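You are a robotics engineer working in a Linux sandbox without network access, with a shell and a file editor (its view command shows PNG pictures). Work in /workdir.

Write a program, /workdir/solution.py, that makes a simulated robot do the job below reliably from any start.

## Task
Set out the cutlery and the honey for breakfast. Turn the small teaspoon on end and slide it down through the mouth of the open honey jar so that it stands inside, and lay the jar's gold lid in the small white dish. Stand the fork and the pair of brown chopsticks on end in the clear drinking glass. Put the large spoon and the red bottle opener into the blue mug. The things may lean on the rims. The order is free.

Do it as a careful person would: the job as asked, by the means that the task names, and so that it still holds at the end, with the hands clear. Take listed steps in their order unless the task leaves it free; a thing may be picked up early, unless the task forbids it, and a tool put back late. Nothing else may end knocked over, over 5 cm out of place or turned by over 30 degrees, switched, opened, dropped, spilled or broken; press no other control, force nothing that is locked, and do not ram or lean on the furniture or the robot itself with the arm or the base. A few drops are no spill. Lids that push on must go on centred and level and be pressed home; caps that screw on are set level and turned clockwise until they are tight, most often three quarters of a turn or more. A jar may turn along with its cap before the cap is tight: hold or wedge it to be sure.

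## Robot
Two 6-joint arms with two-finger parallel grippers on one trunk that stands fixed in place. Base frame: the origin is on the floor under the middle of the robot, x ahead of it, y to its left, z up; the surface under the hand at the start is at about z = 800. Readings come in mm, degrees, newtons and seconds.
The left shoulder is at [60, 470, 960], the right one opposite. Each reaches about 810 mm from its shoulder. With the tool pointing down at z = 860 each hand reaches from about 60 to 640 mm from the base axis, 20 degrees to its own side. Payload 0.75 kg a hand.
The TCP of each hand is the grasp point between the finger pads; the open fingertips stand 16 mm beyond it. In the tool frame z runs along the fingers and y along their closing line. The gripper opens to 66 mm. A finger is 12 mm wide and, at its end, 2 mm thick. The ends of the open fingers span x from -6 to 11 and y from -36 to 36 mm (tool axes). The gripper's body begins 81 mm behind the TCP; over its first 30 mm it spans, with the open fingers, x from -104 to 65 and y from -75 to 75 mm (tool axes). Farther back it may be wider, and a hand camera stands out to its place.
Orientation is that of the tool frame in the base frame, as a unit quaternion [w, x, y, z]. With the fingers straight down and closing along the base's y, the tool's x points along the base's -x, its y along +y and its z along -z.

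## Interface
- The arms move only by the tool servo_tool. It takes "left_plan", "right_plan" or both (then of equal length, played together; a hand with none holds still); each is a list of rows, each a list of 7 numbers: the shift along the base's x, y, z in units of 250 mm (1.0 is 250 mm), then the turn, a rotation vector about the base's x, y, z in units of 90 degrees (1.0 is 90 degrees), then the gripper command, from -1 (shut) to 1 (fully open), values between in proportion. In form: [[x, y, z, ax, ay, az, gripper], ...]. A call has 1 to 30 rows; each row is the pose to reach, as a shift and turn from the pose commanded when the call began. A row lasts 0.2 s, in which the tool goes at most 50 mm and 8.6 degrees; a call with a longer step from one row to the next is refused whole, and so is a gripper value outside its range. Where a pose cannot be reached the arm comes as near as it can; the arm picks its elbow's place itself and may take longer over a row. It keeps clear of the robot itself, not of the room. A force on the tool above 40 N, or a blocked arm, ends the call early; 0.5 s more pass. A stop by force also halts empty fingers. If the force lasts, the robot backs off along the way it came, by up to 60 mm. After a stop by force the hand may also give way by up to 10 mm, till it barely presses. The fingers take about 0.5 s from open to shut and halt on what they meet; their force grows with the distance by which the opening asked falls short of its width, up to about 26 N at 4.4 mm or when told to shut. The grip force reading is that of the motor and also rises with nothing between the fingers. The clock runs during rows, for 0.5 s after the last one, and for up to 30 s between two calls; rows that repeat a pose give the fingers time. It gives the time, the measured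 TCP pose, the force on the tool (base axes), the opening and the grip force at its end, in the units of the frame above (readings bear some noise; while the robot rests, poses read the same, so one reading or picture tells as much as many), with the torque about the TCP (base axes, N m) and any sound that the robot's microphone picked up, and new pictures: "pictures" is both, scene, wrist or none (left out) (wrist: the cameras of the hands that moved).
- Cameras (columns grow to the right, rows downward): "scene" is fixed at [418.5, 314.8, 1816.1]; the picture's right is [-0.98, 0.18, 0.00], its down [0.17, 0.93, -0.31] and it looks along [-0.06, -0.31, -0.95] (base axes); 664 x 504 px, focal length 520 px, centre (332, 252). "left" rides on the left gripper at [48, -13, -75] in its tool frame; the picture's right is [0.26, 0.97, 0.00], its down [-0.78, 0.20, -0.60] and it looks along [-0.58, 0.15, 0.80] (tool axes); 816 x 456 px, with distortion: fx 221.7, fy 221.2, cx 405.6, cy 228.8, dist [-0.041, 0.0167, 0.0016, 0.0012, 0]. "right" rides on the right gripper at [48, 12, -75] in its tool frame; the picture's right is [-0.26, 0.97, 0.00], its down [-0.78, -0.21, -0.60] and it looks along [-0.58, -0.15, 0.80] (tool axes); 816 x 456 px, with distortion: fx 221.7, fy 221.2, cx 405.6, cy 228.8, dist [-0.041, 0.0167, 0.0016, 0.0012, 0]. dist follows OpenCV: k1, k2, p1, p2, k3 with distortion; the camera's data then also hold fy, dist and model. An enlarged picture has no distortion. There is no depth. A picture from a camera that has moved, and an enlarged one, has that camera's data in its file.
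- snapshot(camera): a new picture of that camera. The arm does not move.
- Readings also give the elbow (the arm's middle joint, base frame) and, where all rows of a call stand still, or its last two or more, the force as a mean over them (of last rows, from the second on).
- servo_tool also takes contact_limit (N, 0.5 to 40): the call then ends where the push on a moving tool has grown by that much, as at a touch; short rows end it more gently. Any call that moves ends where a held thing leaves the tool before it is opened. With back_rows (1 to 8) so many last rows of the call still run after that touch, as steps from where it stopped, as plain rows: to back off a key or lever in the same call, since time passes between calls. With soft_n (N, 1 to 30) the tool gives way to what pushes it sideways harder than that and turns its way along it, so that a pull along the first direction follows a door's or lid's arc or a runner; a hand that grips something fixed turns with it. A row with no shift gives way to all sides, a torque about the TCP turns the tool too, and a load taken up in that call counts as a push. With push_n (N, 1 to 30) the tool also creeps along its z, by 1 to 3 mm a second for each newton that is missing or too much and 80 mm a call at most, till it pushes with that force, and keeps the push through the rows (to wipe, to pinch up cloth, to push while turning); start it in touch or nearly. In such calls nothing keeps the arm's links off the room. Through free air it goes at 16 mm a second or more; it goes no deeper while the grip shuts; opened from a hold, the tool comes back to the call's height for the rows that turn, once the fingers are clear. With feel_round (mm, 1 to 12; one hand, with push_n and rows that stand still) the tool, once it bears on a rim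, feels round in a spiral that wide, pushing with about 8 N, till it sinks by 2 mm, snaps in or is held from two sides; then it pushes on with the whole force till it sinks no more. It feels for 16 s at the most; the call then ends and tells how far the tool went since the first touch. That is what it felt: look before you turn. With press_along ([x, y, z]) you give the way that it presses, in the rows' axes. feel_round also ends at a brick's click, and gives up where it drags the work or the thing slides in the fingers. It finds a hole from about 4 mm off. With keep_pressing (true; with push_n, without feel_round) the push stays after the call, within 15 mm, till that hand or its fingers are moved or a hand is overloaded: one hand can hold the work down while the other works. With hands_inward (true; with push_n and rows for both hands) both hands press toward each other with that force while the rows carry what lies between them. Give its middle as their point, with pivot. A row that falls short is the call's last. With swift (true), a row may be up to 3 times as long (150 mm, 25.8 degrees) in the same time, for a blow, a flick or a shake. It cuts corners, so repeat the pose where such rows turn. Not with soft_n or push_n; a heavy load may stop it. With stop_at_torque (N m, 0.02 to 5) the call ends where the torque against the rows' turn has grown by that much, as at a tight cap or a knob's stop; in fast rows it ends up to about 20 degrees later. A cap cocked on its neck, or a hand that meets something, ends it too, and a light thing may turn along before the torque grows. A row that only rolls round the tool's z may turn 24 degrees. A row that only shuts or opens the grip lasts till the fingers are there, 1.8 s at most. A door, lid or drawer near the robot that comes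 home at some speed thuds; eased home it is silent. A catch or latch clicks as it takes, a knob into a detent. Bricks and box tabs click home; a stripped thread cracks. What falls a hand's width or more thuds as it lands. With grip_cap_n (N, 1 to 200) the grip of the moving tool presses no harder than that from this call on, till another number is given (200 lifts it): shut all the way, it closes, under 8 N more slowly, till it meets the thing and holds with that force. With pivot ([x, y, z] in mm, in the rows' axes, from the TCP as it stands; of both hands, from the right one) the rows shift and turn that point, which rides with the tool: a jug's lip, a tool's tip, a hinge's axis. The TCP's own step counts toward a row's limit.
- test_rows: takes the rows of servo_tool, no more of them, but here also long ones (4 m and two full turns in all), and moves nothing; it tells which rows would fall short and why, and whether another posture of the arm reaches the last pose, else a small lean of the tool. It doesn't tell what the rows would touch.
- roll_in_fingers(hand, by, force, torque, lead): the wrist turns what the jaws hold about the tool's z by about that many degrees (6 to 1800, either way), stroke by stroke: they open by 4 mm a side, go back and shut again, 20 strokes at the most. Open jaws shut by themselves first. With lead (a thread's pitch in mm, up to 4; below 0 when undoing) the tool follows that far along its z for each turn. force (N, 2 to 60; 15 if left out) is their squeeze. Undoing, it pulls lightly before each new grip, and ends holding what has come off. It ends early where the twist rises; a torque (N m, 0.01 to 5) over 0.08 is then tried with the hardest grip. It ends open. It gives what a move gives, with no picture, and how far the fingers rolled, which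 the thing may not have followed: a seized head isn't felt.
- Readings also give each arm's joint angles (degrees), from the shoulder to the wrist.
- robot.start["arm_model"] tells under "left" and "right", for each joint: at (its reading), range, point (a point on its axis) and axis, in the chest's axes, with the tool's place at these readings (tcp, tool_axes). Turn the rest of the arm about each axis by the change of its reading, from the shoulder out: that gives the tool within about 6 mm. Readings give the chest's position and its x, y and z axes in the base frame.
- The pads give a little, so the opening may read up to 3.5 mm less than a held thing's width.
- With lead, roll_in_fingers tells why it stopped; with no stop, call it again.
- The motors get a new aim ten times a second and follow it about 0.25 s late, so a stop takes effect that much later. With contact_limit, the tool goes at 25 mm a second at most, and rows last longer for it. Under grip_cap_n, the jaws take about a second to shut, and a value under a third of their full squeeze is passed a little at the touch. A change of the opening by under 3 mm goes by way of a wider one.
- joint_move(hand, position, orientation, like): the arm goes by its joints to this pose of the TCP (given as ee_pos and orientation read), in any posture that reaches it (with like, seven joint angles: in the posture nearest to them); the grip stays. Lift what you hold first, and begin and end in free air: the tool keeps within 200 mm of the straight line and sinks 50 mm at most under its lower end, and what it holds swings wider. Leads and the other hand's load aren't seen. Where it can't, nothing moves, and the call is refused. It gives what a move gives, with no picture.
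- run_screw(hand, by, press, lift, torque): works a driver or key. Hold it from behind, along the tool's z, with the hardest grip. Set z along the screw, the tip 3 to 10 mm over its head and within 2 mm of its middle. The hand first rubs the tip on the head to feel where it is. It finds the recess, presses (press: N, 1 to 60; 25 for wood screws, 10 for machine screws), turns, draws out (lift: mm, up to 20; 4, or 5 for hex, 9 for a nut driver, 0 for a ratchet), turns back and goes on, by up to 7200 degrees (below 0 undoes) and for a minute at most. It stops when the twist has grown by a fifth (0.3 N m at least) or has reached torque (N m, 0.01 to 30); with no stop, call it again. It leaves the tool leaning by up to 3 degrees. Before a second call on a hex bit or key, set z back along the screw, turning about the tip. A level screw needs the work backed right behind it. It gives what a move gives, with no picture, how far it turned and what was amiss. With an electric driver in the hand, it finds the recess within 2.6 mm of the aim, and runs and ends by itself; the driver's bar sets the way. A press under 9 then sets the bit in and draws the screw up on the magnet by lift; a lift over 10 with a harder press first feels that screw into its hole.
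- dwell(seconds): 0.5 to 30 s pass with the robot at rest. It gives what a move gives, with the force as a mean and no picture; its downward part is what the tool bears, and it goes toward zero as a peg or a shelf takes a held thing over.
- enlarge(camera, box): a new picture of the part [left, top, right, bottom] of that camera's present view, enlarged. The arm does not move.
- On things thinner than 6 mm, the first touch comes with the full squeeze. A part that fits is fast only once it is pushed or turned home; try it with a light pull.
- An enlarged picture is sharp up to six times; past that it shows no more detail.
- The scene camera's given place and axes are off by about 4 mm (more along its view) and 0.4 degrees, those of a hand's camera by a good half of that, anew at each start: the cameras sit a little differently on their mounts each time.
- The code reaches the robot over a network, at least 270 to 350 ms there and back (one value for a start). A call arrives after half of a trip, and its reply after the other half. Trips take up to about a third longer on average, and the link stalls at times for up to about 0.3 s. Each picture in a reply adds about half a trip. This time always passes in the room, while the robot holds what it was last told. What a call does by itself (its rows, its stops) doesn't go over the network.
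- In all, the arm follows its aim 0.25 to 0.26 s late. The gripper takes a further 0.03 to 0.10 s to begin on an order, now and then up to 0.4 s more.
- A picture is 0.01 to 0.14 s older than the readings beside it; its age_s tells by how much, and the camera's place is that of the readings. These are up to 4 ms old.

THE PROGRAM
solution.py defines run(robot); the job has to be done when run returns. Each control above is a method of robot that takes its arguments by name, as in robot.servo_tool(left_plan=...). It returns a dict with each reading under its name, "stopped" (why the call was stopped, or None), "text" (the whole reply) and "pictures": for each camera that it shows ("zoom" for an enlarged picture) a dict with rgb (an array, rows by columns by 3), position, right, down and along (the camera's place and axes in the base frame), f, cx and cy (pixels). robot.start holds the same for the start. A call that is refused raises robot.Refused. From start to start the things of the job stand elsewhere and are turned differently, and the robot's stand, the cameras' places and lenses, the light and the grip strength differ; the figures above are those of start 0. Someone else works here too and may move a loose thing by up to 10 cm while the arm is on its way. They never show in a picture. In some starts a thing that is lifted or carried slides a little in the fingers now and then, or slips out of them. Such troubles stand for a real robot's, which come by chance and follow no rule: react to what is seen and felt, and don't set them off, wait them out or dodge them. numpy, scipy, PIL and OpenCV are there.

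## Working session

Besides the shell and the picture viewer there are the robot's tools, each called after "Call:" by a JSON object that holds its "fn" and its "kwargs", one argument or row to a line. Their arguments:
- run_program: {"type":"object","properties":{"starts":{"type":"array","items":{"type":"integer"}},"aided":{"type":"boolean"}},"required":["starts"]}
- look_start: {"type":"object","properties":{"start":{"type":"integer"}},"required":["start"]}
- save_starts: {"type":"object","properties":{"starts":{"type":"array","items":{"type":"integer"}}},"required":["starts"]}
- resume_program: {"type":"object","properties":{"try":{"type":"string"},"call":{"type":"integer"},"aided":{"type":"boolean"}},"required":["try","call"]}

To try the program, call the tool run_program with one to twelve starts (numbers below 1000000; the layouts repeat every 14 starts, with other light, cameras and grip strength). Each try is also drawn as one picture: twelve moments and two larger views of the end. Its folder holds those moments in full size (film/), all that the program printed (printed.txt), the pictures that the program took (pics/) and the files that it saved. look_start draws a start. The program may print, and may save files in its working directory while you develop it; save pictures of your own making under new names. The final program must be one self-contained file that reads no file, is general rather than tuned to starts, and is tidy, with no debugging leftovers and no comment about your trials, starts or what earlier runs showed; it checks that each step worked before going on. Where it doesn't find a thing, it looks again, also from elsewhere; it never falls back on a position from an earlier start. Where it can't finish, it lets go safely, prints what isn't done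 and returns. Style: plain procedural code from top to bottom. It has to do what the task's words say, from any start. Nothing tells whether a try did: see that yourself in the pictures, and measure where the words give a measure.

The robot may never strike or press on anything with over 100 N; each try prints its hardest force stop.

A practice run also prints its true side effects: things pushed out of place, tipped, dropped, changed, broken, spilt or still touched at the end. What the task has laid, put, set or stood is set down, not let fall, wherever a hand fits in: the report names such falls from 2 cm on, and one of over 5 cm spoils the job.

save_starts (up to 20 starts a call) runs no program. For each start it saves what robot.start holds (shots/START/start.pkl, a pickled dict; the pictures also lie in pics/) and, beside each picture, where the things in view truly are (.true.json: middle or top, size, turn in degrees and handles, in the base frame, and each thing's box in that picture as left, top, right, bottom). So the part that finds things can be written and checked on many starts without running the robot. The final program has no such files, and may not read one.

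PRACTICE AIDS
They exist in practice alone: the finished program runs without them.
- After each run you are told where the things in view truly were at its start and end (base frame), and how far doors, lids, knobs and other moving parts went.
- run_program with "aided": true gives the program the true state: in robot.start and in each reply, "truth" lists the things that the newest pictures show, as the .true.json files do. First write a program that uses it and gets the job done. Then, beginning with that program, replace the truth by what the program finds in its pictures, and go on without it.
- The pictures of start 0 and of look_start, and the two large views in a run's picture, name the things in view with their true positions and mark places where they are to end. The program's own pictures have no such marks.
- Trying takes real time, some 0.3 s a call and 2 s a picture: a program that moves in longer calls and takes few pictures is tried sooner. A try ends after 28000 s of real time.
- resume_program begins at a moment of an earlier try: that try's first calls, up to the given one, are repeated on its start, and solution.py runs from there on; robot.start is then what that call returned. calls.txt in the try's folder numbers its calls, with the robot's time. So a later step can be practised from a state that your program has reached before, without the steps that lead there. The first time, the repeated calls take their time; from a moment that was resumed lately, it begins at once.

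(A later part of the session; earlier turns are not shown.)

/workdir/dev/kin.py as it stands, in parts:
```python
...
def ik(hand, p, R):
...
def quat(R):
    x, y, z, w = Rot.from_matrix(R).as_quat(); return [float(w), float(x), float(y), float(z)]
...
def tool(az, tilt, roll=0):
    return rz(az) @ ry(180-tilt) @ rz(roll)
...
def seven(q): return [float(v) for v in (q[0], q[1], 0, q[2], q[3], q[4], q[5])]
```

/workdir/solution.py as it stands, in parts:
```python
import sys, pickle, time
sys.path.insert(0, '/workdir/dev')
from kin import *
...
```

```bash
cd /workdir; python3 -c "
import cv2, numpy as np
d='runs/002_start0/pics/'
ims=[cv2.imread(d+f'{i:03d}_zoom.png') for i in range(5,11)]
ims=[cv2.resize(i,(664,504)) for i in ims]
cv2.imwrite('pics/a.png', np.vstack([np.hstack(ims[:3]),np.hstack(ims[3:])]))
ims=[cv2.imread(d+f'{i:03d}_right.png') for i in (13,15,18,23,26,34)]
cv2.imwrite('pics/b.png', np.vstack([np.hstack(ims[:2]),np.hstack(ims[2:4]),np.hstack(ims[4:])]))
"
```

```text
(no output)
```

View /workdir/pics/a.png

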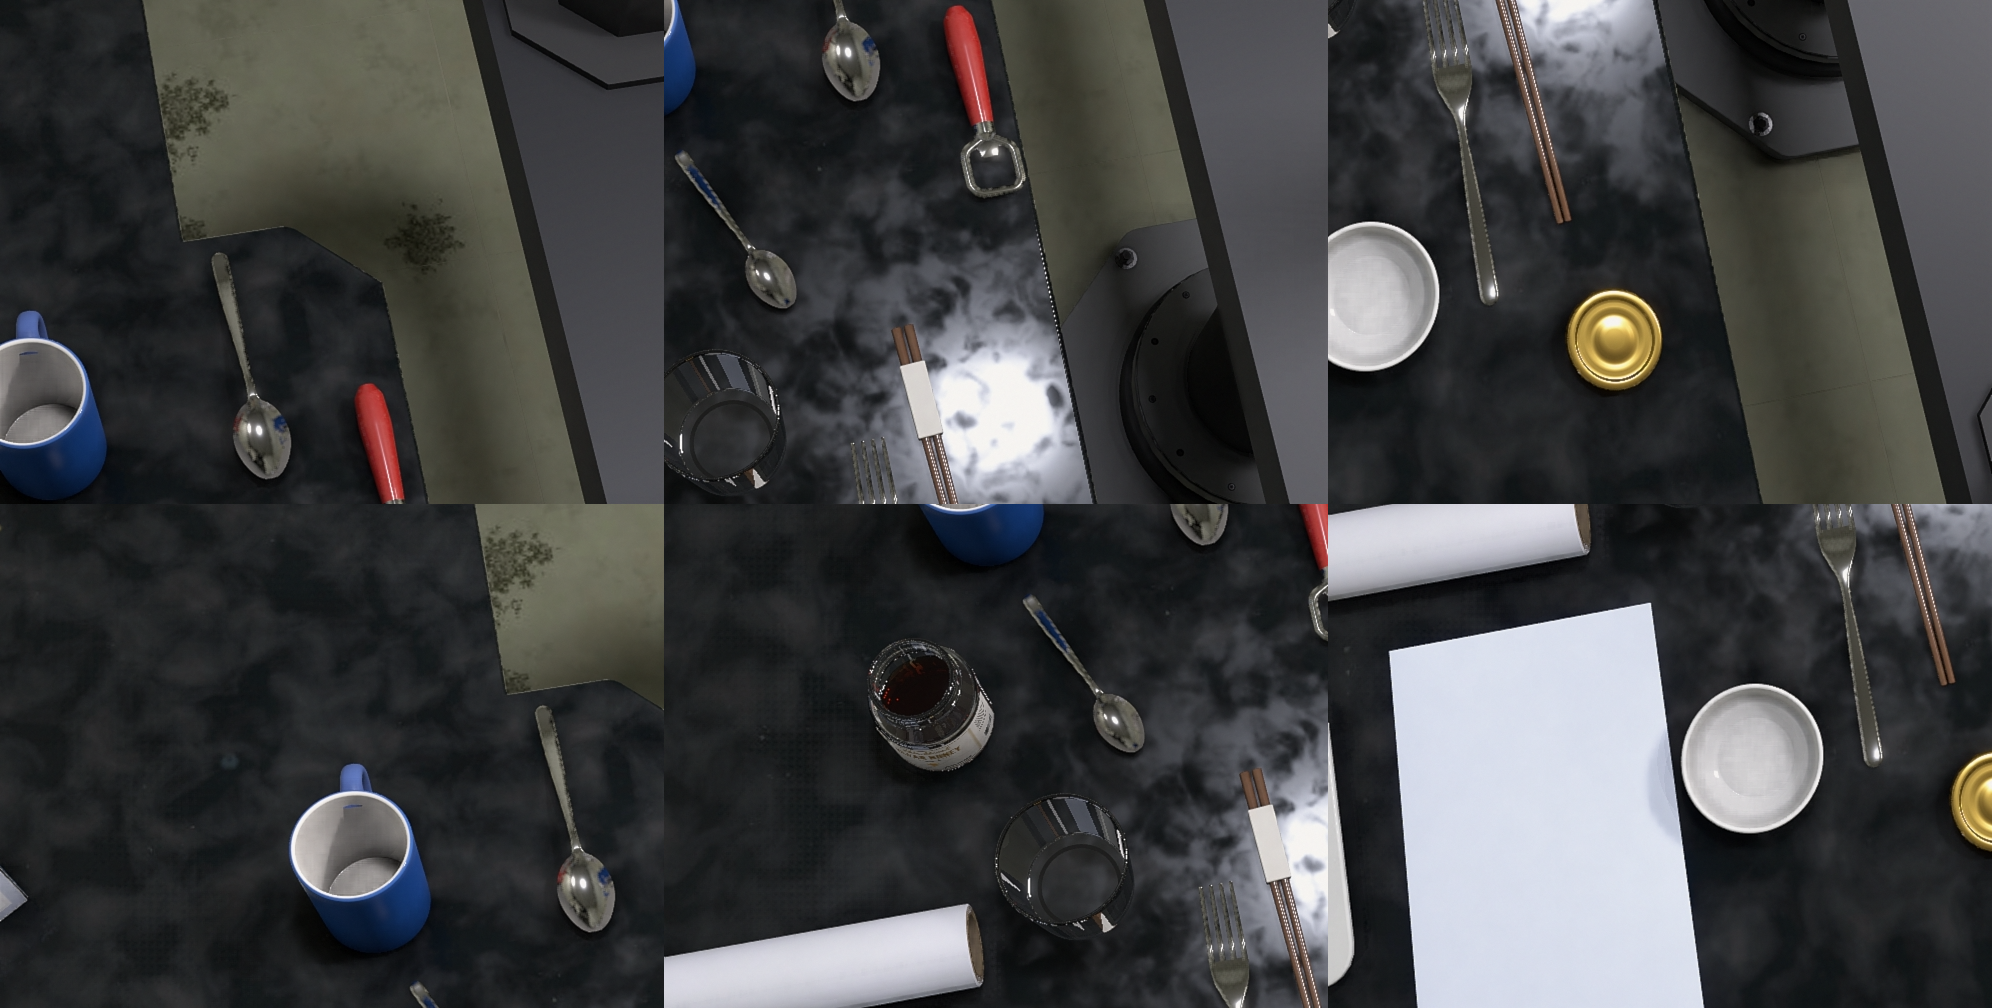

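View /workdir/pics/b.png

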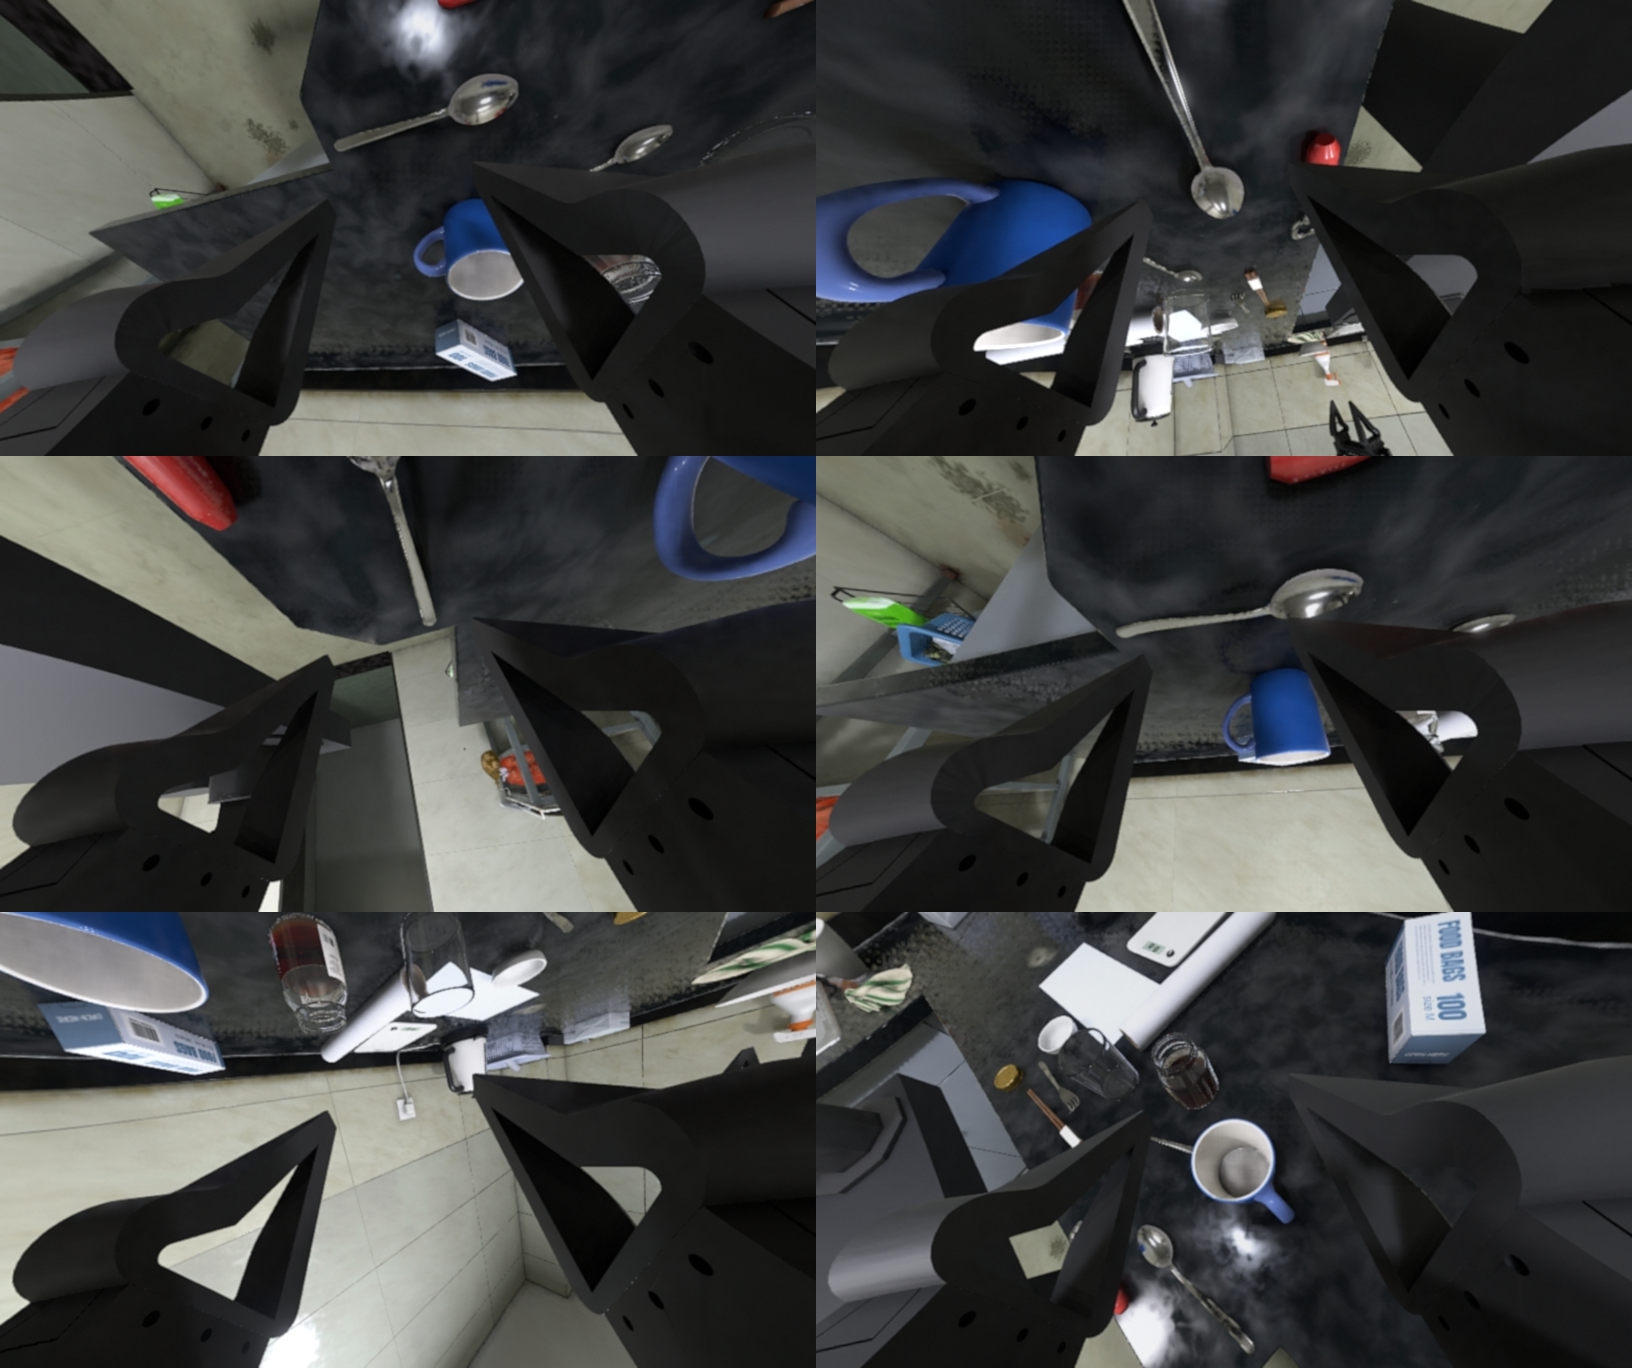

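```bash
cd /workdir; cat > dev/vis.py <<'EOF'
import numpy as np, cv2
from scipy.spatial.transform import Rotation as Rot
from scipy.optimize import least_squares
TABLE = 800.0
def axes(c): return np.array([c['right'], c['down'], c['along']], float)
def project(c, P):
    d = (np.asarray(P, float)-c['position']) @ axes(c).T
    z = np.maximum(d[..., 2], 1e-3)
    x, y = d[..., 0]/z, d[..., 1]/z
    if 'dist' in c:
        x, y = np.clip(x, -2.6, 2.6), np.clip(y, -2.6, 2.6)
        k1, k2, p1, p2, k3 = c['dist']; r = x*x+y*y
        g = 1+r*(k1+r*(k2+r*k3))
        x, y = x*g+2*p1*x*y+p2*(r+2*x*x), y*g+p1*(r+2*y*y)+2*p2*x*y
    return np.stack([c['cx']+c['f']*x, c['cy']+c.get('fy', c['f'])*y], -1)
def grid(x0, x1, y0, y1, res, z=TABLE):
    X, Y = np.meshgrid(np.arange(x0, x1, res), np.arange(y0, y1, res), indexing='ij')
    return np.stack([X, Y, np.full_like(X, z, dtype=float)], -1)
def sample(c, P, img=None):
    uv = (project(c, P)-0.5).astype(np.float32)
    img = c['rgb'] if img is None else img
    h, w = img.shape[:2]
    ok = (uv[..., 0] >= 0) & (uv[..., 0] <= w-1) & (uv[..., 1] >= 0) & (uv[..., 1] <= h-1)
    return cv2.remap(img, np.clip(uv[..., 0], -5, w+5), np.clip(uv[..., 1], -5, h+5), cv2.INTER_LINEAR), ok
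def mosaic(cams, P):
    tot = np.zeros(P.shape[:2]+(3,), np.float32); n = np.zeros(P.shape[:2], np.float32)
    for c in cams:
        im, ok = sample(c, P); tot += im*ok[..., None]; n += ok
    return tot/np.maximum(n, 1)[..., None], n > 0
def save(name, rgb, gamma=1.0):
    cv2.imwrite('/workdir/pics/'+name+'.png', (255*(np.clip(rgb, 0, 255)/255.)**gamma).astype(np.uint8)[..., ::-1] if rgb.ndim == 3 else np.clip(rgb,0,255).astype(np.uint8))
EOF
cat > dev/t1.py <<'EOF'
import sys,pickle; sys.path.insert(0,'/workdir/dev')
from vis import *
L=pickle.load(open('runs/002_start0/log.pkl','rb'))
z=[r['pictures']['zoom'] for t,r in L if t=='zoom']
G=grid(200,700,-400,450,1.5)
M,ok=mosaic(z,G)
W=[r['pictures'][t[6:]] for t,r in L if t.startswith('wrist')]
def bp(im):
    g=np.log(im.astype(np.float32).mean(-1)+8)
    return np.clip(128+600*(cv2.GaussianBlur(g,(0,0),1.5)-cv2.GaussianBlur(g,(0,0),10)),0,255)[...,None].repeat(3,-1)
rows=[np.hstack([M*1.5,bp(M)])]
for k in (0,2,8):
    im,o=sample(W[k],G); rows.append(np.hstack([im*1.5,bp(im)]))
save('a',np.vstack(rows))
print(L[5][1]['truth'])
EOF
python3 dev/t1.py
```

```text
[{'name': 'teaspoon', 'centre': [496.0, -40.0, 807.0], 'size': [140.0, 29.0, 14.0], 'yaw': 115.0, 'tilt': 0, 'foot_top_z': [800.0, 814.0], 'handles': [[504.0, -58.0, 807.0]]}, {'name': 'honey jar', 'top': [593.0, -22.0, 804.0], 'size': [48.0, 48.0], 'yaw': 171.0}, {'name': 'fork', 'centre': [430.0, 220.0, 811.0], 'size': [195.0, 25.0, 22.0], 'yaw': -90.0, 'tilt': 0, 'foot_top_z': [800.0, 822.0], 'handles': [[430.0, 247.0, 807.0]]}, {'name': 'tumbler', 'top': [517.0, 105.0, 812.0], 'size': [49.0, 49.0], 'yaw': -27.0}, {'name': 'chopsticks', 'centre': [386.0, 163.0, 804.0], 'size': [230.0, 17.0, 8.0], 'yaw': 95.0, 'tilt': 0, 'foot_top_z': [800.0, 809.0]}, {'name':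 'bottle opener', 'centre': [317.0, -101.0, 812.0], 'size': [140.0, 41.0, 23.0], 'yaw': 92.0, 'tilt': 0, 'foot_top_z': [800.0, 823.0], 'handles': [[318.0, -132.0, 811.0]]}, {'name': 'spoon', 'centre': [401.0, -208.0, 809.0], 'size': [189.0, 39.0, 18.0], 'yaw': 93.0, 'tilt': 0, 'foot_top_z': [800.0, 818.0], 'handles': [[402.0, -234.0, 808.0]]}, {'name': 'lid', 'centre': [360.0, 350.0, 807.0], 'size': [60.0, 59.0, 14.0], 'yaw': -90.0, 'tilt': 0, 'foot_top_z': [800.0, 814.0]}, {'name': 'dip dish', 'centre': [501.0, 299.0, 815.0], 'size': [85.0, 83.0, 30.0], 'yaw': 94.0, 'tilt': 0, 'foot_top_z': [800.0, 830.0]}]
```

View /workdir/pics/a.png

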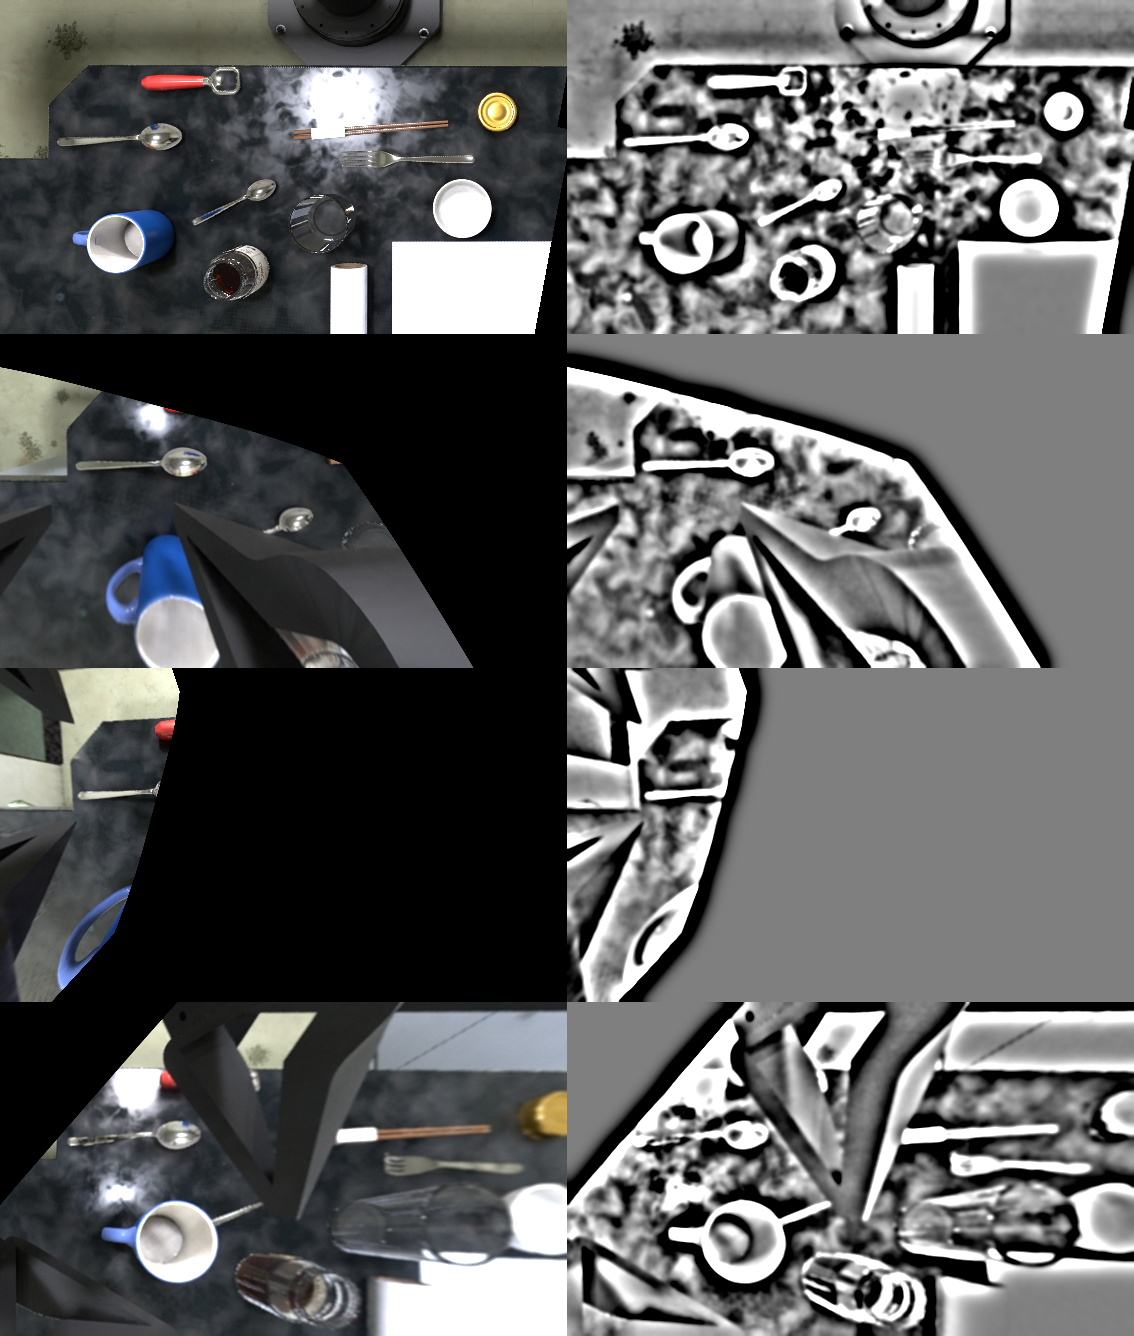

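```bash
cd /workdir; cat >> dev/vis.py <<'EOF'

def texture(im, ok):
    g = np.log(im.astype(np.float32).mean(-1)+8)
    w = ok.astype(np.float32)
    blur = lambda a, s: cv2.GaussianBlur(a*w, (0, 0), s)/(cv2.GaussianBlur(w, (0, 0), s)+1e-4)
    fine = blur(g, 1.2)
    d = fine-blur(fine, 5)
    return (np.tanh(d/(np.sqrt(blur(d*d, 5))+0.01))*w).astype(np.float32)

def finger_free(P, p, R, c, opening):
    o = (c['position']-p) @ R
    d = (P-c['position']) @ R
    t = (12-o[0])/np.minimum(d[..., 0], -1e-6)
    y, z = np.abs(o[1]+t*d[..., 1])-opening/2, o[2]+t*d[..., 2]
    return (z > 22-0.45*np.maximum(y, 0)) | ((y < -8) & (z > -45))

def moved(c, p, x):
    D = Rot.from_rotvec(np.radians(x[3:])).as_matrix()
    n = dict(c)
    n['position'] = p+x[:3]+D @ (c['position']-p)
    for k in ('right', 'down', 'along'): n[k] = D @ c[k]
    return n

def on_table(c0, c1, P):
    d = (P-c0['position']) @ axes(c0).T @ axes(c1)
    return c1['position']+d*((TABLE-c1['position'][2])/np.minimum(d[..., 2], -1e-6))[..., None]

def localise(c, p, R, opening, G, T, x=None, verbose=False, spread=(8,8,8,3.5,3.5,3.5)):
    res = G[1, 0, 0]-G[0, 0, 0]
    x = np.zeros(6) if x is None else x
    rng = np.random.default_rng(0)
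    spread = np.array(spread, float)
    x0 = x.copy()
    for it, reach in enumerate((32, 8, 4)):
        cx = moved(c, p, x)
        D = Rot.from_rotvec(np.radians(x[3:])).as_matrix()
        im, ok = sample(cx, G)
        d = G-cx['position']; dist = np.linalg.norm(d, axis=-1)
        ok &= finger_free(G, p+x[:3], D @ R, cx, opening) & (-d[..., 2] > 0.33*dist) & (d @ cx['along'] > 0.3*dist)
        W = texture(im, ok)
        h = 12
        Tp = cv2.copyMakeBorder(T, reach, reach, reach, reach, cv2.BORDER_CONSTANT)
        cover = cv2.blur(ok.astype(np.float32), (2*h+1, 2*h+1))
        step = max(6, int(np.sqrt((cover > 0.9).sum()/250)))
        pts, maps = [], []
        for i in range(h, G.shape[0]-h, step):
            for j in range(h, G.shape[1]-h, step):
                if cover[i, j] > 0.9:
                    maps.append(cv2.matchTemplate(Tp[i-h:i+h+1+2*reach, j-h:j+h+1+2*reach], W[i-h:i+h+1, j-h:j+h+1], cv2.TM_CCOEFF_NORMED)); pts.append(G[i, j])
        if len(pts) < 8: return None
        pts, maps = np.array(pts), np.array(maps)
        n = np.arange(len(pts))
        def shift(y): return (on_table(cx, moved(c, p, y), pts)-pts)[:, :2]/res
        if it == 0:
            J = np.stack([(shift(x+e*0.5)-shift(x-e*0.5)) for e in np.eye(6)])
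            soft = np.array([cv2.dilate(np.maximum(m, 0)**3, np.ones((3, 3))) for m in maps])
            def score(Y):
                s = np.clip(np.rint(np.tensordot(Y, J, 1)).astype(int)+reach, 0, 2*reach)
                return soft[n, s[..., 0], s[..., 1]].mean(-1)
            Y = rng.normal(size=(4000, 6))*spread
            for k in range(8):
                best = Y[np.argsort(-score(Y))[:60]]
                Y = np.vstack([best, best[rng.integers(60, size=1500)]+0.6*(best[rng.integers(60, size=1500)]-best[rng.integers(60, size=1500)])*rng.random((1500, 1))+rng.normal(size=(1500, 6))*spread*0.03])
            x = x+Y[np.argmax(score(Y))]
            continue
        flat = maps.reshape(len(pts), -1).argmax(1)
        a, b = np.unravel_index(flat, maps.shape[1:])
        good = (a > 0) & (b > 0) & (a < 2*reach) & (b < 2*reach) & (maps[n, a, b] > 0.45)
        if good.sum() < 6: return None
        k, a, b = n[good], a[good], b[good]
        m = maps[k, a, b]
        sub = lambda lo, hi: 0.5*(lo-hi)/(lo+hi-2*m-1e-9)
        seen = np.stack([a-reach+sub(maps[k, a-1, b], maps[k, a+1, b]), b-reach+sub(maps[k, a, b-1], maps[k, a, b+1])], -1)
        wt = (np.clip((m-0.3)/0.5, 0, 1)*np.minimum(1, 200/np.linalg.norm(pts[k]-cx['position'], axis=1)))[:, None]
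        fit = least_squares(lambda y: np.r_[((shift(y)[k]-seen)*wt*2).ravel(), (y-x0)/spread], x, loss='cauchy')
        x = fit.x
        e = np.linalg.norm(shift(x)[k]-seen, axis=1)*res
    sd = np.sqrt(np.diag(np.linalg.inv(fit.jac.T @ fit.jac)))
    return x, len(pts), int((e < 1.5).sum()), float(np.median(e)), sd
EOF
cat > dev/t2.py <<'EOF'
import sys,pickle,time; sys.path.insert(0,'/workdir/dev')
from vis import *; from kin import *
np.set_printoptions(precision=1,suppress=True,linewidth=200)
L=pickle.load(open('runs/002_start0/log.pkl','rb'))
z=[r['pictures']['zoom'] for t,r in L if t=='zoom']
G=grid(200,750,-500,550,1.5)
M,ok=mosaic(z,G)
T=texture(M,ok)
s=L[0][1]
V=[(h,s,s['pictures'][h]) for h in ('right','left')]
for t,r in L:
    if t=='move': last=r
    if t.startswith('wrist'): V.append((t[6:],last,r['pictures'][t[6:]]))
for h,r,c in V:
    p=np.array(r[h+'_ee_pos']); R=mat(r[h+'_orientation'])
    t0=time.time(); o=localise(c,p,R,66,G,T)
    print(h,six(r[h+'_joint angles']).round(0), None if o is None else (o[0],'tool',o[0][:3]@R,o[0][3:]@R,o[1:3],round(o[3],1),o[4]), round(time.time()-t0,1))
EOF
python3 dev/t2.py | sed 's/array//g'
```

```text
right [ 61.  21.  57.   0. 102.  61.] (([13.8, -6.7, -0.7, -4. , -2.6, -2.7]), 'tool', ([-13.8,  -6.7,   0.7]), ([ 3.9, -2.6,  2.7]), (270, 64), 1.4, ([1. , 1.1, 0.9, 0.1, 0.2, 0.1])) 1.7
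left [ 50.   7.  68.   0. 106.  50.] (([ 6. , -5.7,  4. ,  0.9, -1.5, -0. ]), 'tool', ([-5.9, -5.6, -4.1]), ([-0.9, -1.5, -0. ]), (245, 43), 1.9, ([1.2, 1.2, 0.9, 0.1, 0.2, 0.1])) 1.4
right [38. 16. 85.  0. 80. 38.] (([ 11.3, -10.9,   0.2,  -4.4,  -1.3,  -1.1]), 'tool', ([-11.2, -11. ,  -0.3]), ([ 4.4, -1.3,  1.2]), (262, 107), 0.7, ([0.5, 0.6, 0.4, 0.2, 0.1, 0.1])) 1.2
right [ 29.  16. 107.  29.  50. -78.] (([ 1.6, -9.9, -8.6, -2.7,  0.8,  0.7]), 'tool', ([12.5, -1.8,  3.8]), ([-1. ,  2.7, -0.2]), (273, 39), 1.8, ([0.5, 0.3, 0.7, 0.2, 0.2, 0.1])) 1.3
right [ 48.  30.  83. -16.  87. 141.] (([ 16.6, -11.6,   5.9,  -3.9,  -2.8,  -0.5]), 'tool', ([-13.2,  16.5,  -0.6]), ([-2.3, -3.9,  1.7]), (243, 66), 1.0, ([0.5, 0.3, 0.4, 0.1, 0.2, 0.2])) 1.4
right [  37.   26.   90.   12.   82. -146.] (([ 10.3, -17.1,  -0.3,  -4.8,  -0.6,   0.5]), 'tool', ([ 9.8, 17.1, -3.1]), ([-4.7,  0.6,  1.4]), (263, 51), 1.4, ([0.7, 0.4, 0.3, 0.2, 0.5, 0.1])) 1.3
right [ 52.   8. 118. -29.  44.  72.] (([12.9, -7.6,  2.6, -2.3, -2.2,  0.2]), 'tool', ([-12.8,  -7.7,   3. ]), ([ 2.1, -2.2, -1. ]), (255, 65), 1.2, ([0.3, 0.4, 0.3, 0.1, 0.1, 0.1])) 1.3
right [  49.    2.  119. -139.    6.  141.] (([10.9, -2.9, -2.4,  0.2, -2. ,  1.8]), 'tool', ([-0.4, -9.7,  6.2]), ([-1.1, -1.6, -1.9]), (240, 18), 2.6, ([2.5, 2. , 1.6, 0.2, 0.3, 0.3])) 1.3
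right [ 39.  25.  84.  36.   9. -39.] (([ -1.3, -35.4,  18.6,  -4.1,   1.8,   1.2]), 'tool', ([ -5.3, -24.1, -31.5]), ([-0.4,  4.2, -2.1]), (238, 11), 2.3, ([5.2, 1.9, 5.6, 0.5, 0.4, 0.6])) 1.2
right [  34.   15.  113. -150.   28.  156.] None 0.1
right [ 20.  14.  97.  60.  30. 106.] (([ 5.2, -2.3, -7.5, -1.7,  1.7,  1.9]), 'tool', ([-5.3,  5.6,  5.3]), ([ 1.7, -2.5, -0.8]), (249, 18), 1.8, ([1.5, 0.7, 1.5, 0.2, 0.2, 0.1])) 1.2
left [38. 16. 85.  0. 80. 38.] (([ 7.3, -6.4,  5.2,  1.5, -1.2, -0.6]), 'tool', ([-7.2, -6.3, -5.4]), ([-1.5, -1.3,  0.5]), (258, 61), 1.6, ([0.7, 0.6, 0.3, 0.1, 0.2, 0.1])) 1.3
left [ 29.  16. 107.  29.  50. -78.] (([ 6.5, -4.3,  3.2,  3.5, -0.5, -1.1]), 'tool', ([-5.3,  6.4, -1.4]), ([-0. ,  3.5,  1.1]), (284, 30), 2.1, ([0.4, 0.3, 0.5, 0.1, 0.2, 0.1])) 1.1
left [ 48.  30.  83. -16.  87. 141.] (([  9.4, -10.3,   5.8,   1. ,  -1.3,  -1.2]), 'tool', ([ 6.7, -9.4, -9.7]), ([ 1.7, -1. ,  0.5]), (268, 34), 2.3, ([0.5, 0.5, 0.7, 0.1, 0.2, 0.1])) 1.1
left [  37.   26.   90.   12.   82. -146.] (([ 8.9, -6.8,  4.1,  2.2, -3.2, -0.7]), 'tool', ([ 6.7,  6.7, -7.3]), ([ 2.3,  3.2, -0.2]), (289, 42), 1.9, ([0.7, 0.3, 0.3, 0.1, 0.4, 0.1])) 1.1
left [ 52.   8. 118. -29.  44.  72.] (([ 5.8, -9.7,  5.2,  1. , -1.1, -1. ]), 'tool', ([-7.4, -9.6, -2.7]), ([-0.6, -1.1,  1.3]), (241, 28), 2.0, ([0.5, 0.6, 0.4, 0.1, 0.1, 0.1])) 1.2
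left [  49.    2.  119. -139.    5.  141.] (([-2.6, -4.1, -1.3,  1.2, -0.6, -1.7]), 'tool', ([ 0.7, -4.7,  1.6]), ([0.9, 0.4, 1.9]), (244, 28), 1.9, ([1.3, 1.3, 0.8, 0.1, 0.2, 0.2])) 1.0
left [ 39.  25.  84.  37.   9. -39.] (([-0.1, -8.1,  0.7,  1.2, -1.2, -0.6]), 'tool', ([-3.1, -5.8,  4.8]), ([-0.2,  0.1,  1.8]), (262, 61), 0.9, ([3.2, 1.5, 1.9, 0.3, 0.3, 0.4])) 1.0
left [  34.   15.  113. -150.   28.  156.] None 0.2
left [ 20.  14.  97.  60.  30. 107.] (([ 3.3, -5.4,  2.1,  1.3, -0.5, -0.7]), 'tool', ([5.1, 1. , 4.2]), ([ 0.1, -0.7,  1.5]), (254, 71), 1.0, ([0.7, 0.4, 1. , 0.1, 0.1, 0.1])) 0.9
```

```bash
cd /workdir; cat > dev/t3.py <<'EOF'
import sys,pickle,time; sys.path.insert(0,'/workdir/dev')
from vis import *; from kin import *
L=pickle.load(open('runs/002_start0/log.pkl','rb'))
z=[r['pictures']['zoom'] for t,r in L if t=='zoom']
V=[]
for t,r in L:
    if t=='move': last=r
    if t.startswith('wrist'): V.append((t[6:],last,r['pictures'][t[6:]]))
G=grid(280,560,-340,60,0.7)
M,ok=mosaic(z,G)
ims=[M]
for k,x in ((0,[ 11.3, -10.9,   0.2,  -4.4,  -1.3,  -1.1]),(4,[12.9, -7.6,  2.6, -2.3, -2.2,  0.2]),(2,[ 16.6, -11.6,   5.9,  -3.9,  -2.8,  -0.5])):
    h,r,c=V[k]
    ims.append(sample(moved(c,np.array(r[h+'_ee_pos']),np.array(x)),G)[0].astype(np.float32))
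ims=[(i-15)*4 for i in ims]
save('a',np.vstack([np.hstack(ims[:2]),np.hstack(ims[2:])]))
EOF
python3 dev/t3.py
```

```text
(no output)
```

View /workdir/pics/a.png

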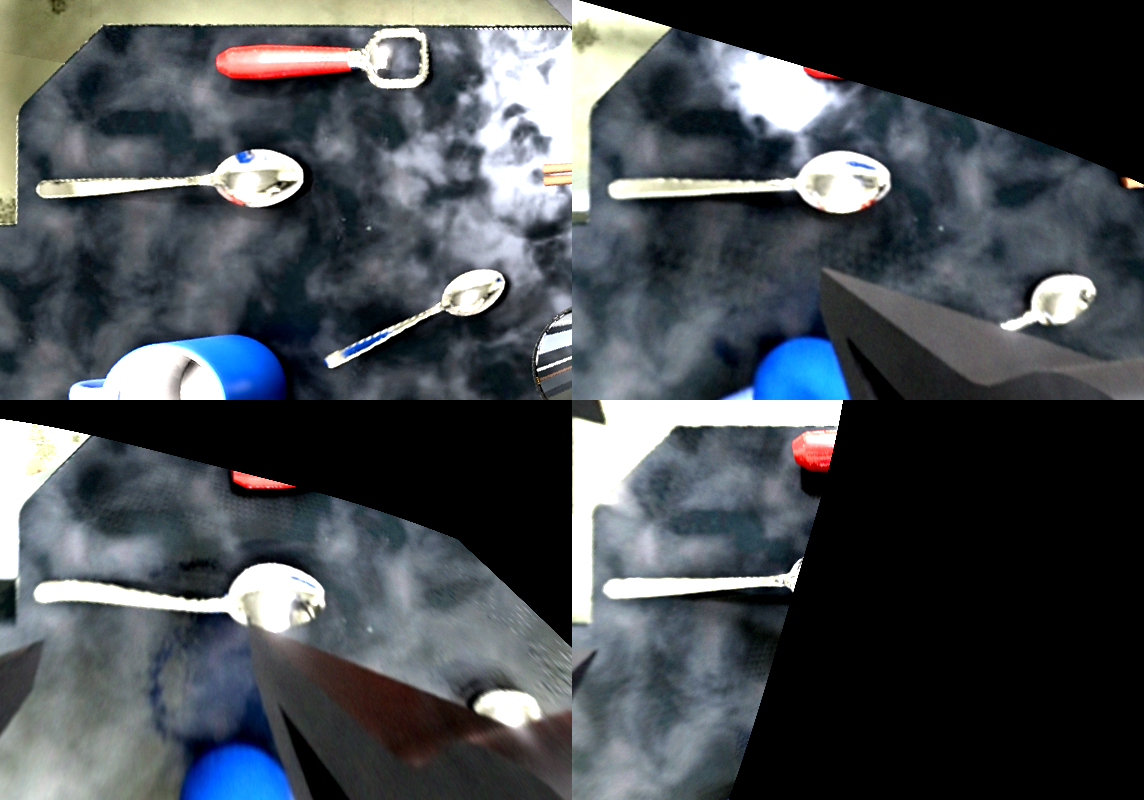

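```bash
cd /workdir; cat > solution.py <<'EOF'
import sys, pickle, time
sys.path.insert(0, '/workdir/dev')
from kin import *
LOG = []
def keep(tag, r):
    LOG.append((tag, r)); return r
def jm(robot, hand, p, R):
    qs = ik(hand, np.array(p, float), R)
    if not qs: return None
    try:
        r = robot.joint_move(hand=hand, position=[float(v) for v in p], orientation=quat(R), like=seven(qs[0]))
    except robot.Refused as e:
        print('refused', e); return None
    return keep('move', r)
def run(robot):
    keep('start', robot.start)
    rng = np.random.default_rng(int(robot.start['left_ee_pos'][0]*10))
    r = jm(robot, 'left', [250, 520, 1050], tool(-30, 10))
    jm(robot, 'right', [250, -520, 1050], tool(30, 10))
    r = keep('scene', robot.snapshot(camera='scene'))
    c = r['pictures']['scene']
    def px(P):
        d = np.array(P)-c['position']; return np.array([c['cx']+c['f']*(d@c['right'])/(d@c['along']), c['cy']+c['f']*(d@c['down'])/(d@c['along'])])
    for x in (340, 600):
        for y in (-380, -130, 120, 370):
            u, v = px([x, y, 800])
            u = np.clip(u, 111, 664-111); v = np.clip(v, 84, 504-84)
            r = keep('zoom', robot.enlarge(camera='scene', box=[int(u-110), int(v-84), int(u+111), int(v+84)]))
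    for hand, sg in (('right', -1), ('left', 1)):
        n = 0
        while n < 26:
            p = np.array([rng.uniform(330, 600), sg*rng.uniform(-30, 330), rng.uniform(990, 1060)])
            if n % 3 == 2:
                R = tool(-sg*rng.uniform(10, 70), rng.uniform(30, 60), 0); p[2] += 30
            else:
                R = tool(rng.uniform(-180, 180), rng.uniform(-30, 10), 0)
            cam = p+R@[48, 0, -75]; d = R@[-0.3, 0, 0.95]; d2 = R@[0.1, 0, 1]
            if n % 3 == 2: d = d2
            hit = cam+d*(800-cam[2])/d[2]
            if not (380 < hit[0] < 680 and -380 < hit[1] < 330): continue
            if jm(robot, hand, p, R) is None: continue
            keep('wrist_'+hand, robot.snapshot(camera=hand)); n += 1
        jm(robot, hand, [250, sg*520, 1050], tool(-sg*30, 10))
    pickle.dump(LOG, open('log.pkl', 'wb'))
EOF
```

```text
(no output)
```

Call:
{"fn": "run_program", "kwargs": {
  "starts": [1,3,6],
  "aided": true
}}

```text
start 1: the program ran to its end; ended at 183 s after 117 calls; force stops 0; side effects: none; picture: runs/003_start1/film.png
truly, at the start (base frame, mm): teaspoon middle [289.0, -149.0, 807.0], turned 25.0 degrees; honey jar top [547.0, -120.0, 804.0], turned -168.0 degrees; fork middle [366.0, 91.0, 811.0], turned -91.0 degrees; tumbler top [444.0, 37.0, 812.0], turned 108.0 degrees; chopsticks middle [313.0, 59.0, 804.0], turned 94.0 degrees; bottle opener middle [290.0, -304.0, 812.0], turned 119.0 degrees; mug top [566.0, -241.0, 807.0], turned 23.0 degrees; spoon middle [433.0, -332.0, 809.0], turned -83.0 degrees; lid middle [310.0, 250.0, 807.0], turned -90.0 degrees; dip dish middle [419.0, 322.0, 815.0], turned 36.0 degrees; tumbler middle [444.0, 37.0, 846.0], turned 108.0 degrees; honey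 jar middle [547.0, -120.0, 848.0], turned -168.0 degrees; mug middle [582.0, -234.0, 847.0], turned 23.0 degrees
truly, at the end (base frame, mm): teaspoon middle [289.0, -149.0, 807.0], turned 25.0 degrees; honey jar top [547.0, -120.0, 804.0], turned -168.0 degrees; fork middle [366.0, 91.0, 811.0], turned -91.0 degrees; tumbler top [444.0, 37.0, 812.0], turned 108.0 degrees; chopsticks middle [313.0, 59.0, 804.0], turned 94.0 degrees; bottle opener middle [290.0, -304.0, 812.0], turned 119.0 degrees; mug top [566.0, -241.0, 807.0], turned 23.0 degrees; spoon middle [433.0, -332.0, 809.0], turned -83.0 degrees; lid middle [310.0, 250.0, 807.0], turned -90.0 degrees; dip dish middle [419.0, 322.0, 815.0], turned 36.0 degrees
truly, parts that move: carton flap turns from 0 (shut) to 170 (open) degrees: 0 at the start, 0 to 0 on the way, 0 at the end; kitchen scale tare button slides from 0 (shut) to 2 (open) mm: -0 at the start, -0 to -0 on the way, -0 at the end; front dust tab turns from 0 (shut) to 150 (open) degrees: -0 at the start, -0 to -0 on the way, -0 at the end; kettle switch turns from 0 (shut) to 14 (open) degrees: 0 at the start, 0 to 0 on the way, 0 at the end; kettle lid turns from 0 (shut) to 82 (open) degrees: -0 at the start, -0 to -0 on the way, -0 at the end

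start 3: the program ran to its end; ended at 181 s after 117 calls; force stops 0; side effects: none; picture: runs/003_start3/film.png
truly, at the start (base frame, mm): teaspoon middle [430.0, 0.0, 807.0], turned -90.0 degrees; honey jar top [509.0, 34.0, 804.0], turned -4.0 degrees; fork middle [425.0, 192.0, 811.0], turned 94.0 degrees; tumbler top [509.0, 135.0, 812.0], turned -167.0 degrees; chopsticks middle [340.0, 166.0, 804.0], turned 87.0 degrees; bottle opener middle [360.0, -54.0, 812.0], turned 77.0 degrees; mug top [654.0, -96.0, 807.0], turned 69.0 degrees; spoon middle [551.0, -265.0, 809.0], turned -128.0 degrees; lid middle [360.0, 350.0, 807.0], turned -90.0 degrees; dip dish middle [487.0, 423.0, 815.0], turned 83.0 degrees; tumbler middle [509.0, 135.0, 846.0], turned -167.0 degrees; honey jar middle [509.0, 34.0, 848.0], turned -4.0 degrees; large folded baking paper sheet middle [632.0, 375.0, 800.0]
truly, at the end (base frame, mm): teaspoon middle [430.0, 0.0, 807.0], turned -90.0 degrees; honey jar top [509.0, 34.0, 804.0], turned -4.0 degrees; fork middle [425.0, 192.0, 811.0], turned 94.0 degrees; tumbler top [509.0, 135.0, 812.0], turned -167.0 degrees; chopsticks middle [340.0, 166.0, 804.0], turned 87.0 degrees; bottle opener middle [360.0, -54.0, 812.0], turned 77.0 degrees; mug top [654.0, -96.0, 807.0], turned 69.0 degrees; spoon middle [551.0, -265.0, 809.0], turned -128.0 degrees; lid middle [360.0, 350.0, 807.0], turned -90.0 degrees; dip dish middle [487.0, 423.0, 815.0], turned 83.0 degrees
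truly, parts that move: carton flap turns from 0 (shut) to 170 (open) degrees: 0 at the start, 0 to 0 on the way, 0 at the end; front dust tab turns from 0 (shut) to 150 (open) degrees: -0 at the start, -0 to -0 on the way, -0 at the end; kitchen scale tare button slides from 0 (shut) to 2 (open) mm: -0 at the start, -0 to -0 on the way, -0 at the end; kettle switch turns from 0 (shut) to 14 (open) degrees: 0 at the start, 0 to 0 on the way, 0 at the end

start 6: the program ran to its end; ended at 182 s after 117 calls; force stops 0; side effects: none; picture: runs/003_start6/film.png
truly, at the start (base frame, mm): teaspoon middle [372.0, -68.0, 807.0], turned 72.0 degrees; honey jar top [600.0, -49.0, 804.0], turned 74.0 degrees; fork middle [386.0, 144.0, 811.0], turned 91.0 degrees; tumbler top [470.0, 80.0, 812.0], turned -90.0 degrees; chopsticks middle [283.0, 112.0, 804.0], turned -94.0 degrees; bottle opener middle [258.0, -169.0, 812.0], turned -91.0 degrees; mug top [494.0, -282.0, 807.0], turned 56.0 degrees; spoon middle [361.0, -270.0, 809.0], turned 58.0 degrees; lid middle [310.0, 300.0, 807.0], turned -90.0 degrees; dip dish middle [426.0, 315.0, 815.0], turned 168.0 degrees; tumbler middle [470.0, 80.0, 846.0], turned -90.0 degrees; mug middle [504.0, -267.0, 847.0], turned 56.0 degrees; honey jar middle [600.0, -49.0, 848.0], turned 74.0 degrees
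truly, at the end (base frame, mm): teaspoon middle [372.0, -68.0, 807.0], turned 72.0 degrees; honey jar top [600.0, -49.0, 804.0], turned 74.0 degrees; fork middle [386.0, 144.0, 811.0], turned 91.0 degrees; tumbler top [470.0, 80.0, 812.0], turned -90.0 degrees; chopsticks middle [283.0, 112.0, 804.0], turned -94.0 degrees; bottle opener middle [258.0, -169.0, 812.0], turned -91.0 degrees; mug top [494.0, -282.0, 807.0], turned 56.0 degrees; spoon middle [361.0, -270.0, 809.0], turned 58.0 degrees; lid middle [310.0, 300.0, 807.0], turned -90.0 degrees; dip dish middle [426.0, 315.0, 815.0], turned 168.0 degrees; mug middle [504.0, -267.0, 847.0], turned 56.0 degrees
truly, parts that move: carton flap turns from 0 (shut) to 170 (open) degrees: 0 at the start, 0 to 0 on the way, 0 at the end; front dust tab turns from 0 (shut) to 150 (open) degrees: -0 at the start, -0 to -0 on the way, -0 at the end; kitchen scale tare button slides from 0 (shut) to 2 (open) mm: -0 at the start, -0 to -0 on the way, -0 at the end; kettle switch turns from 0 (shut) to 14 (open) degrees: 0 at the start, 0 to 0 on the way, 0 at the end
```

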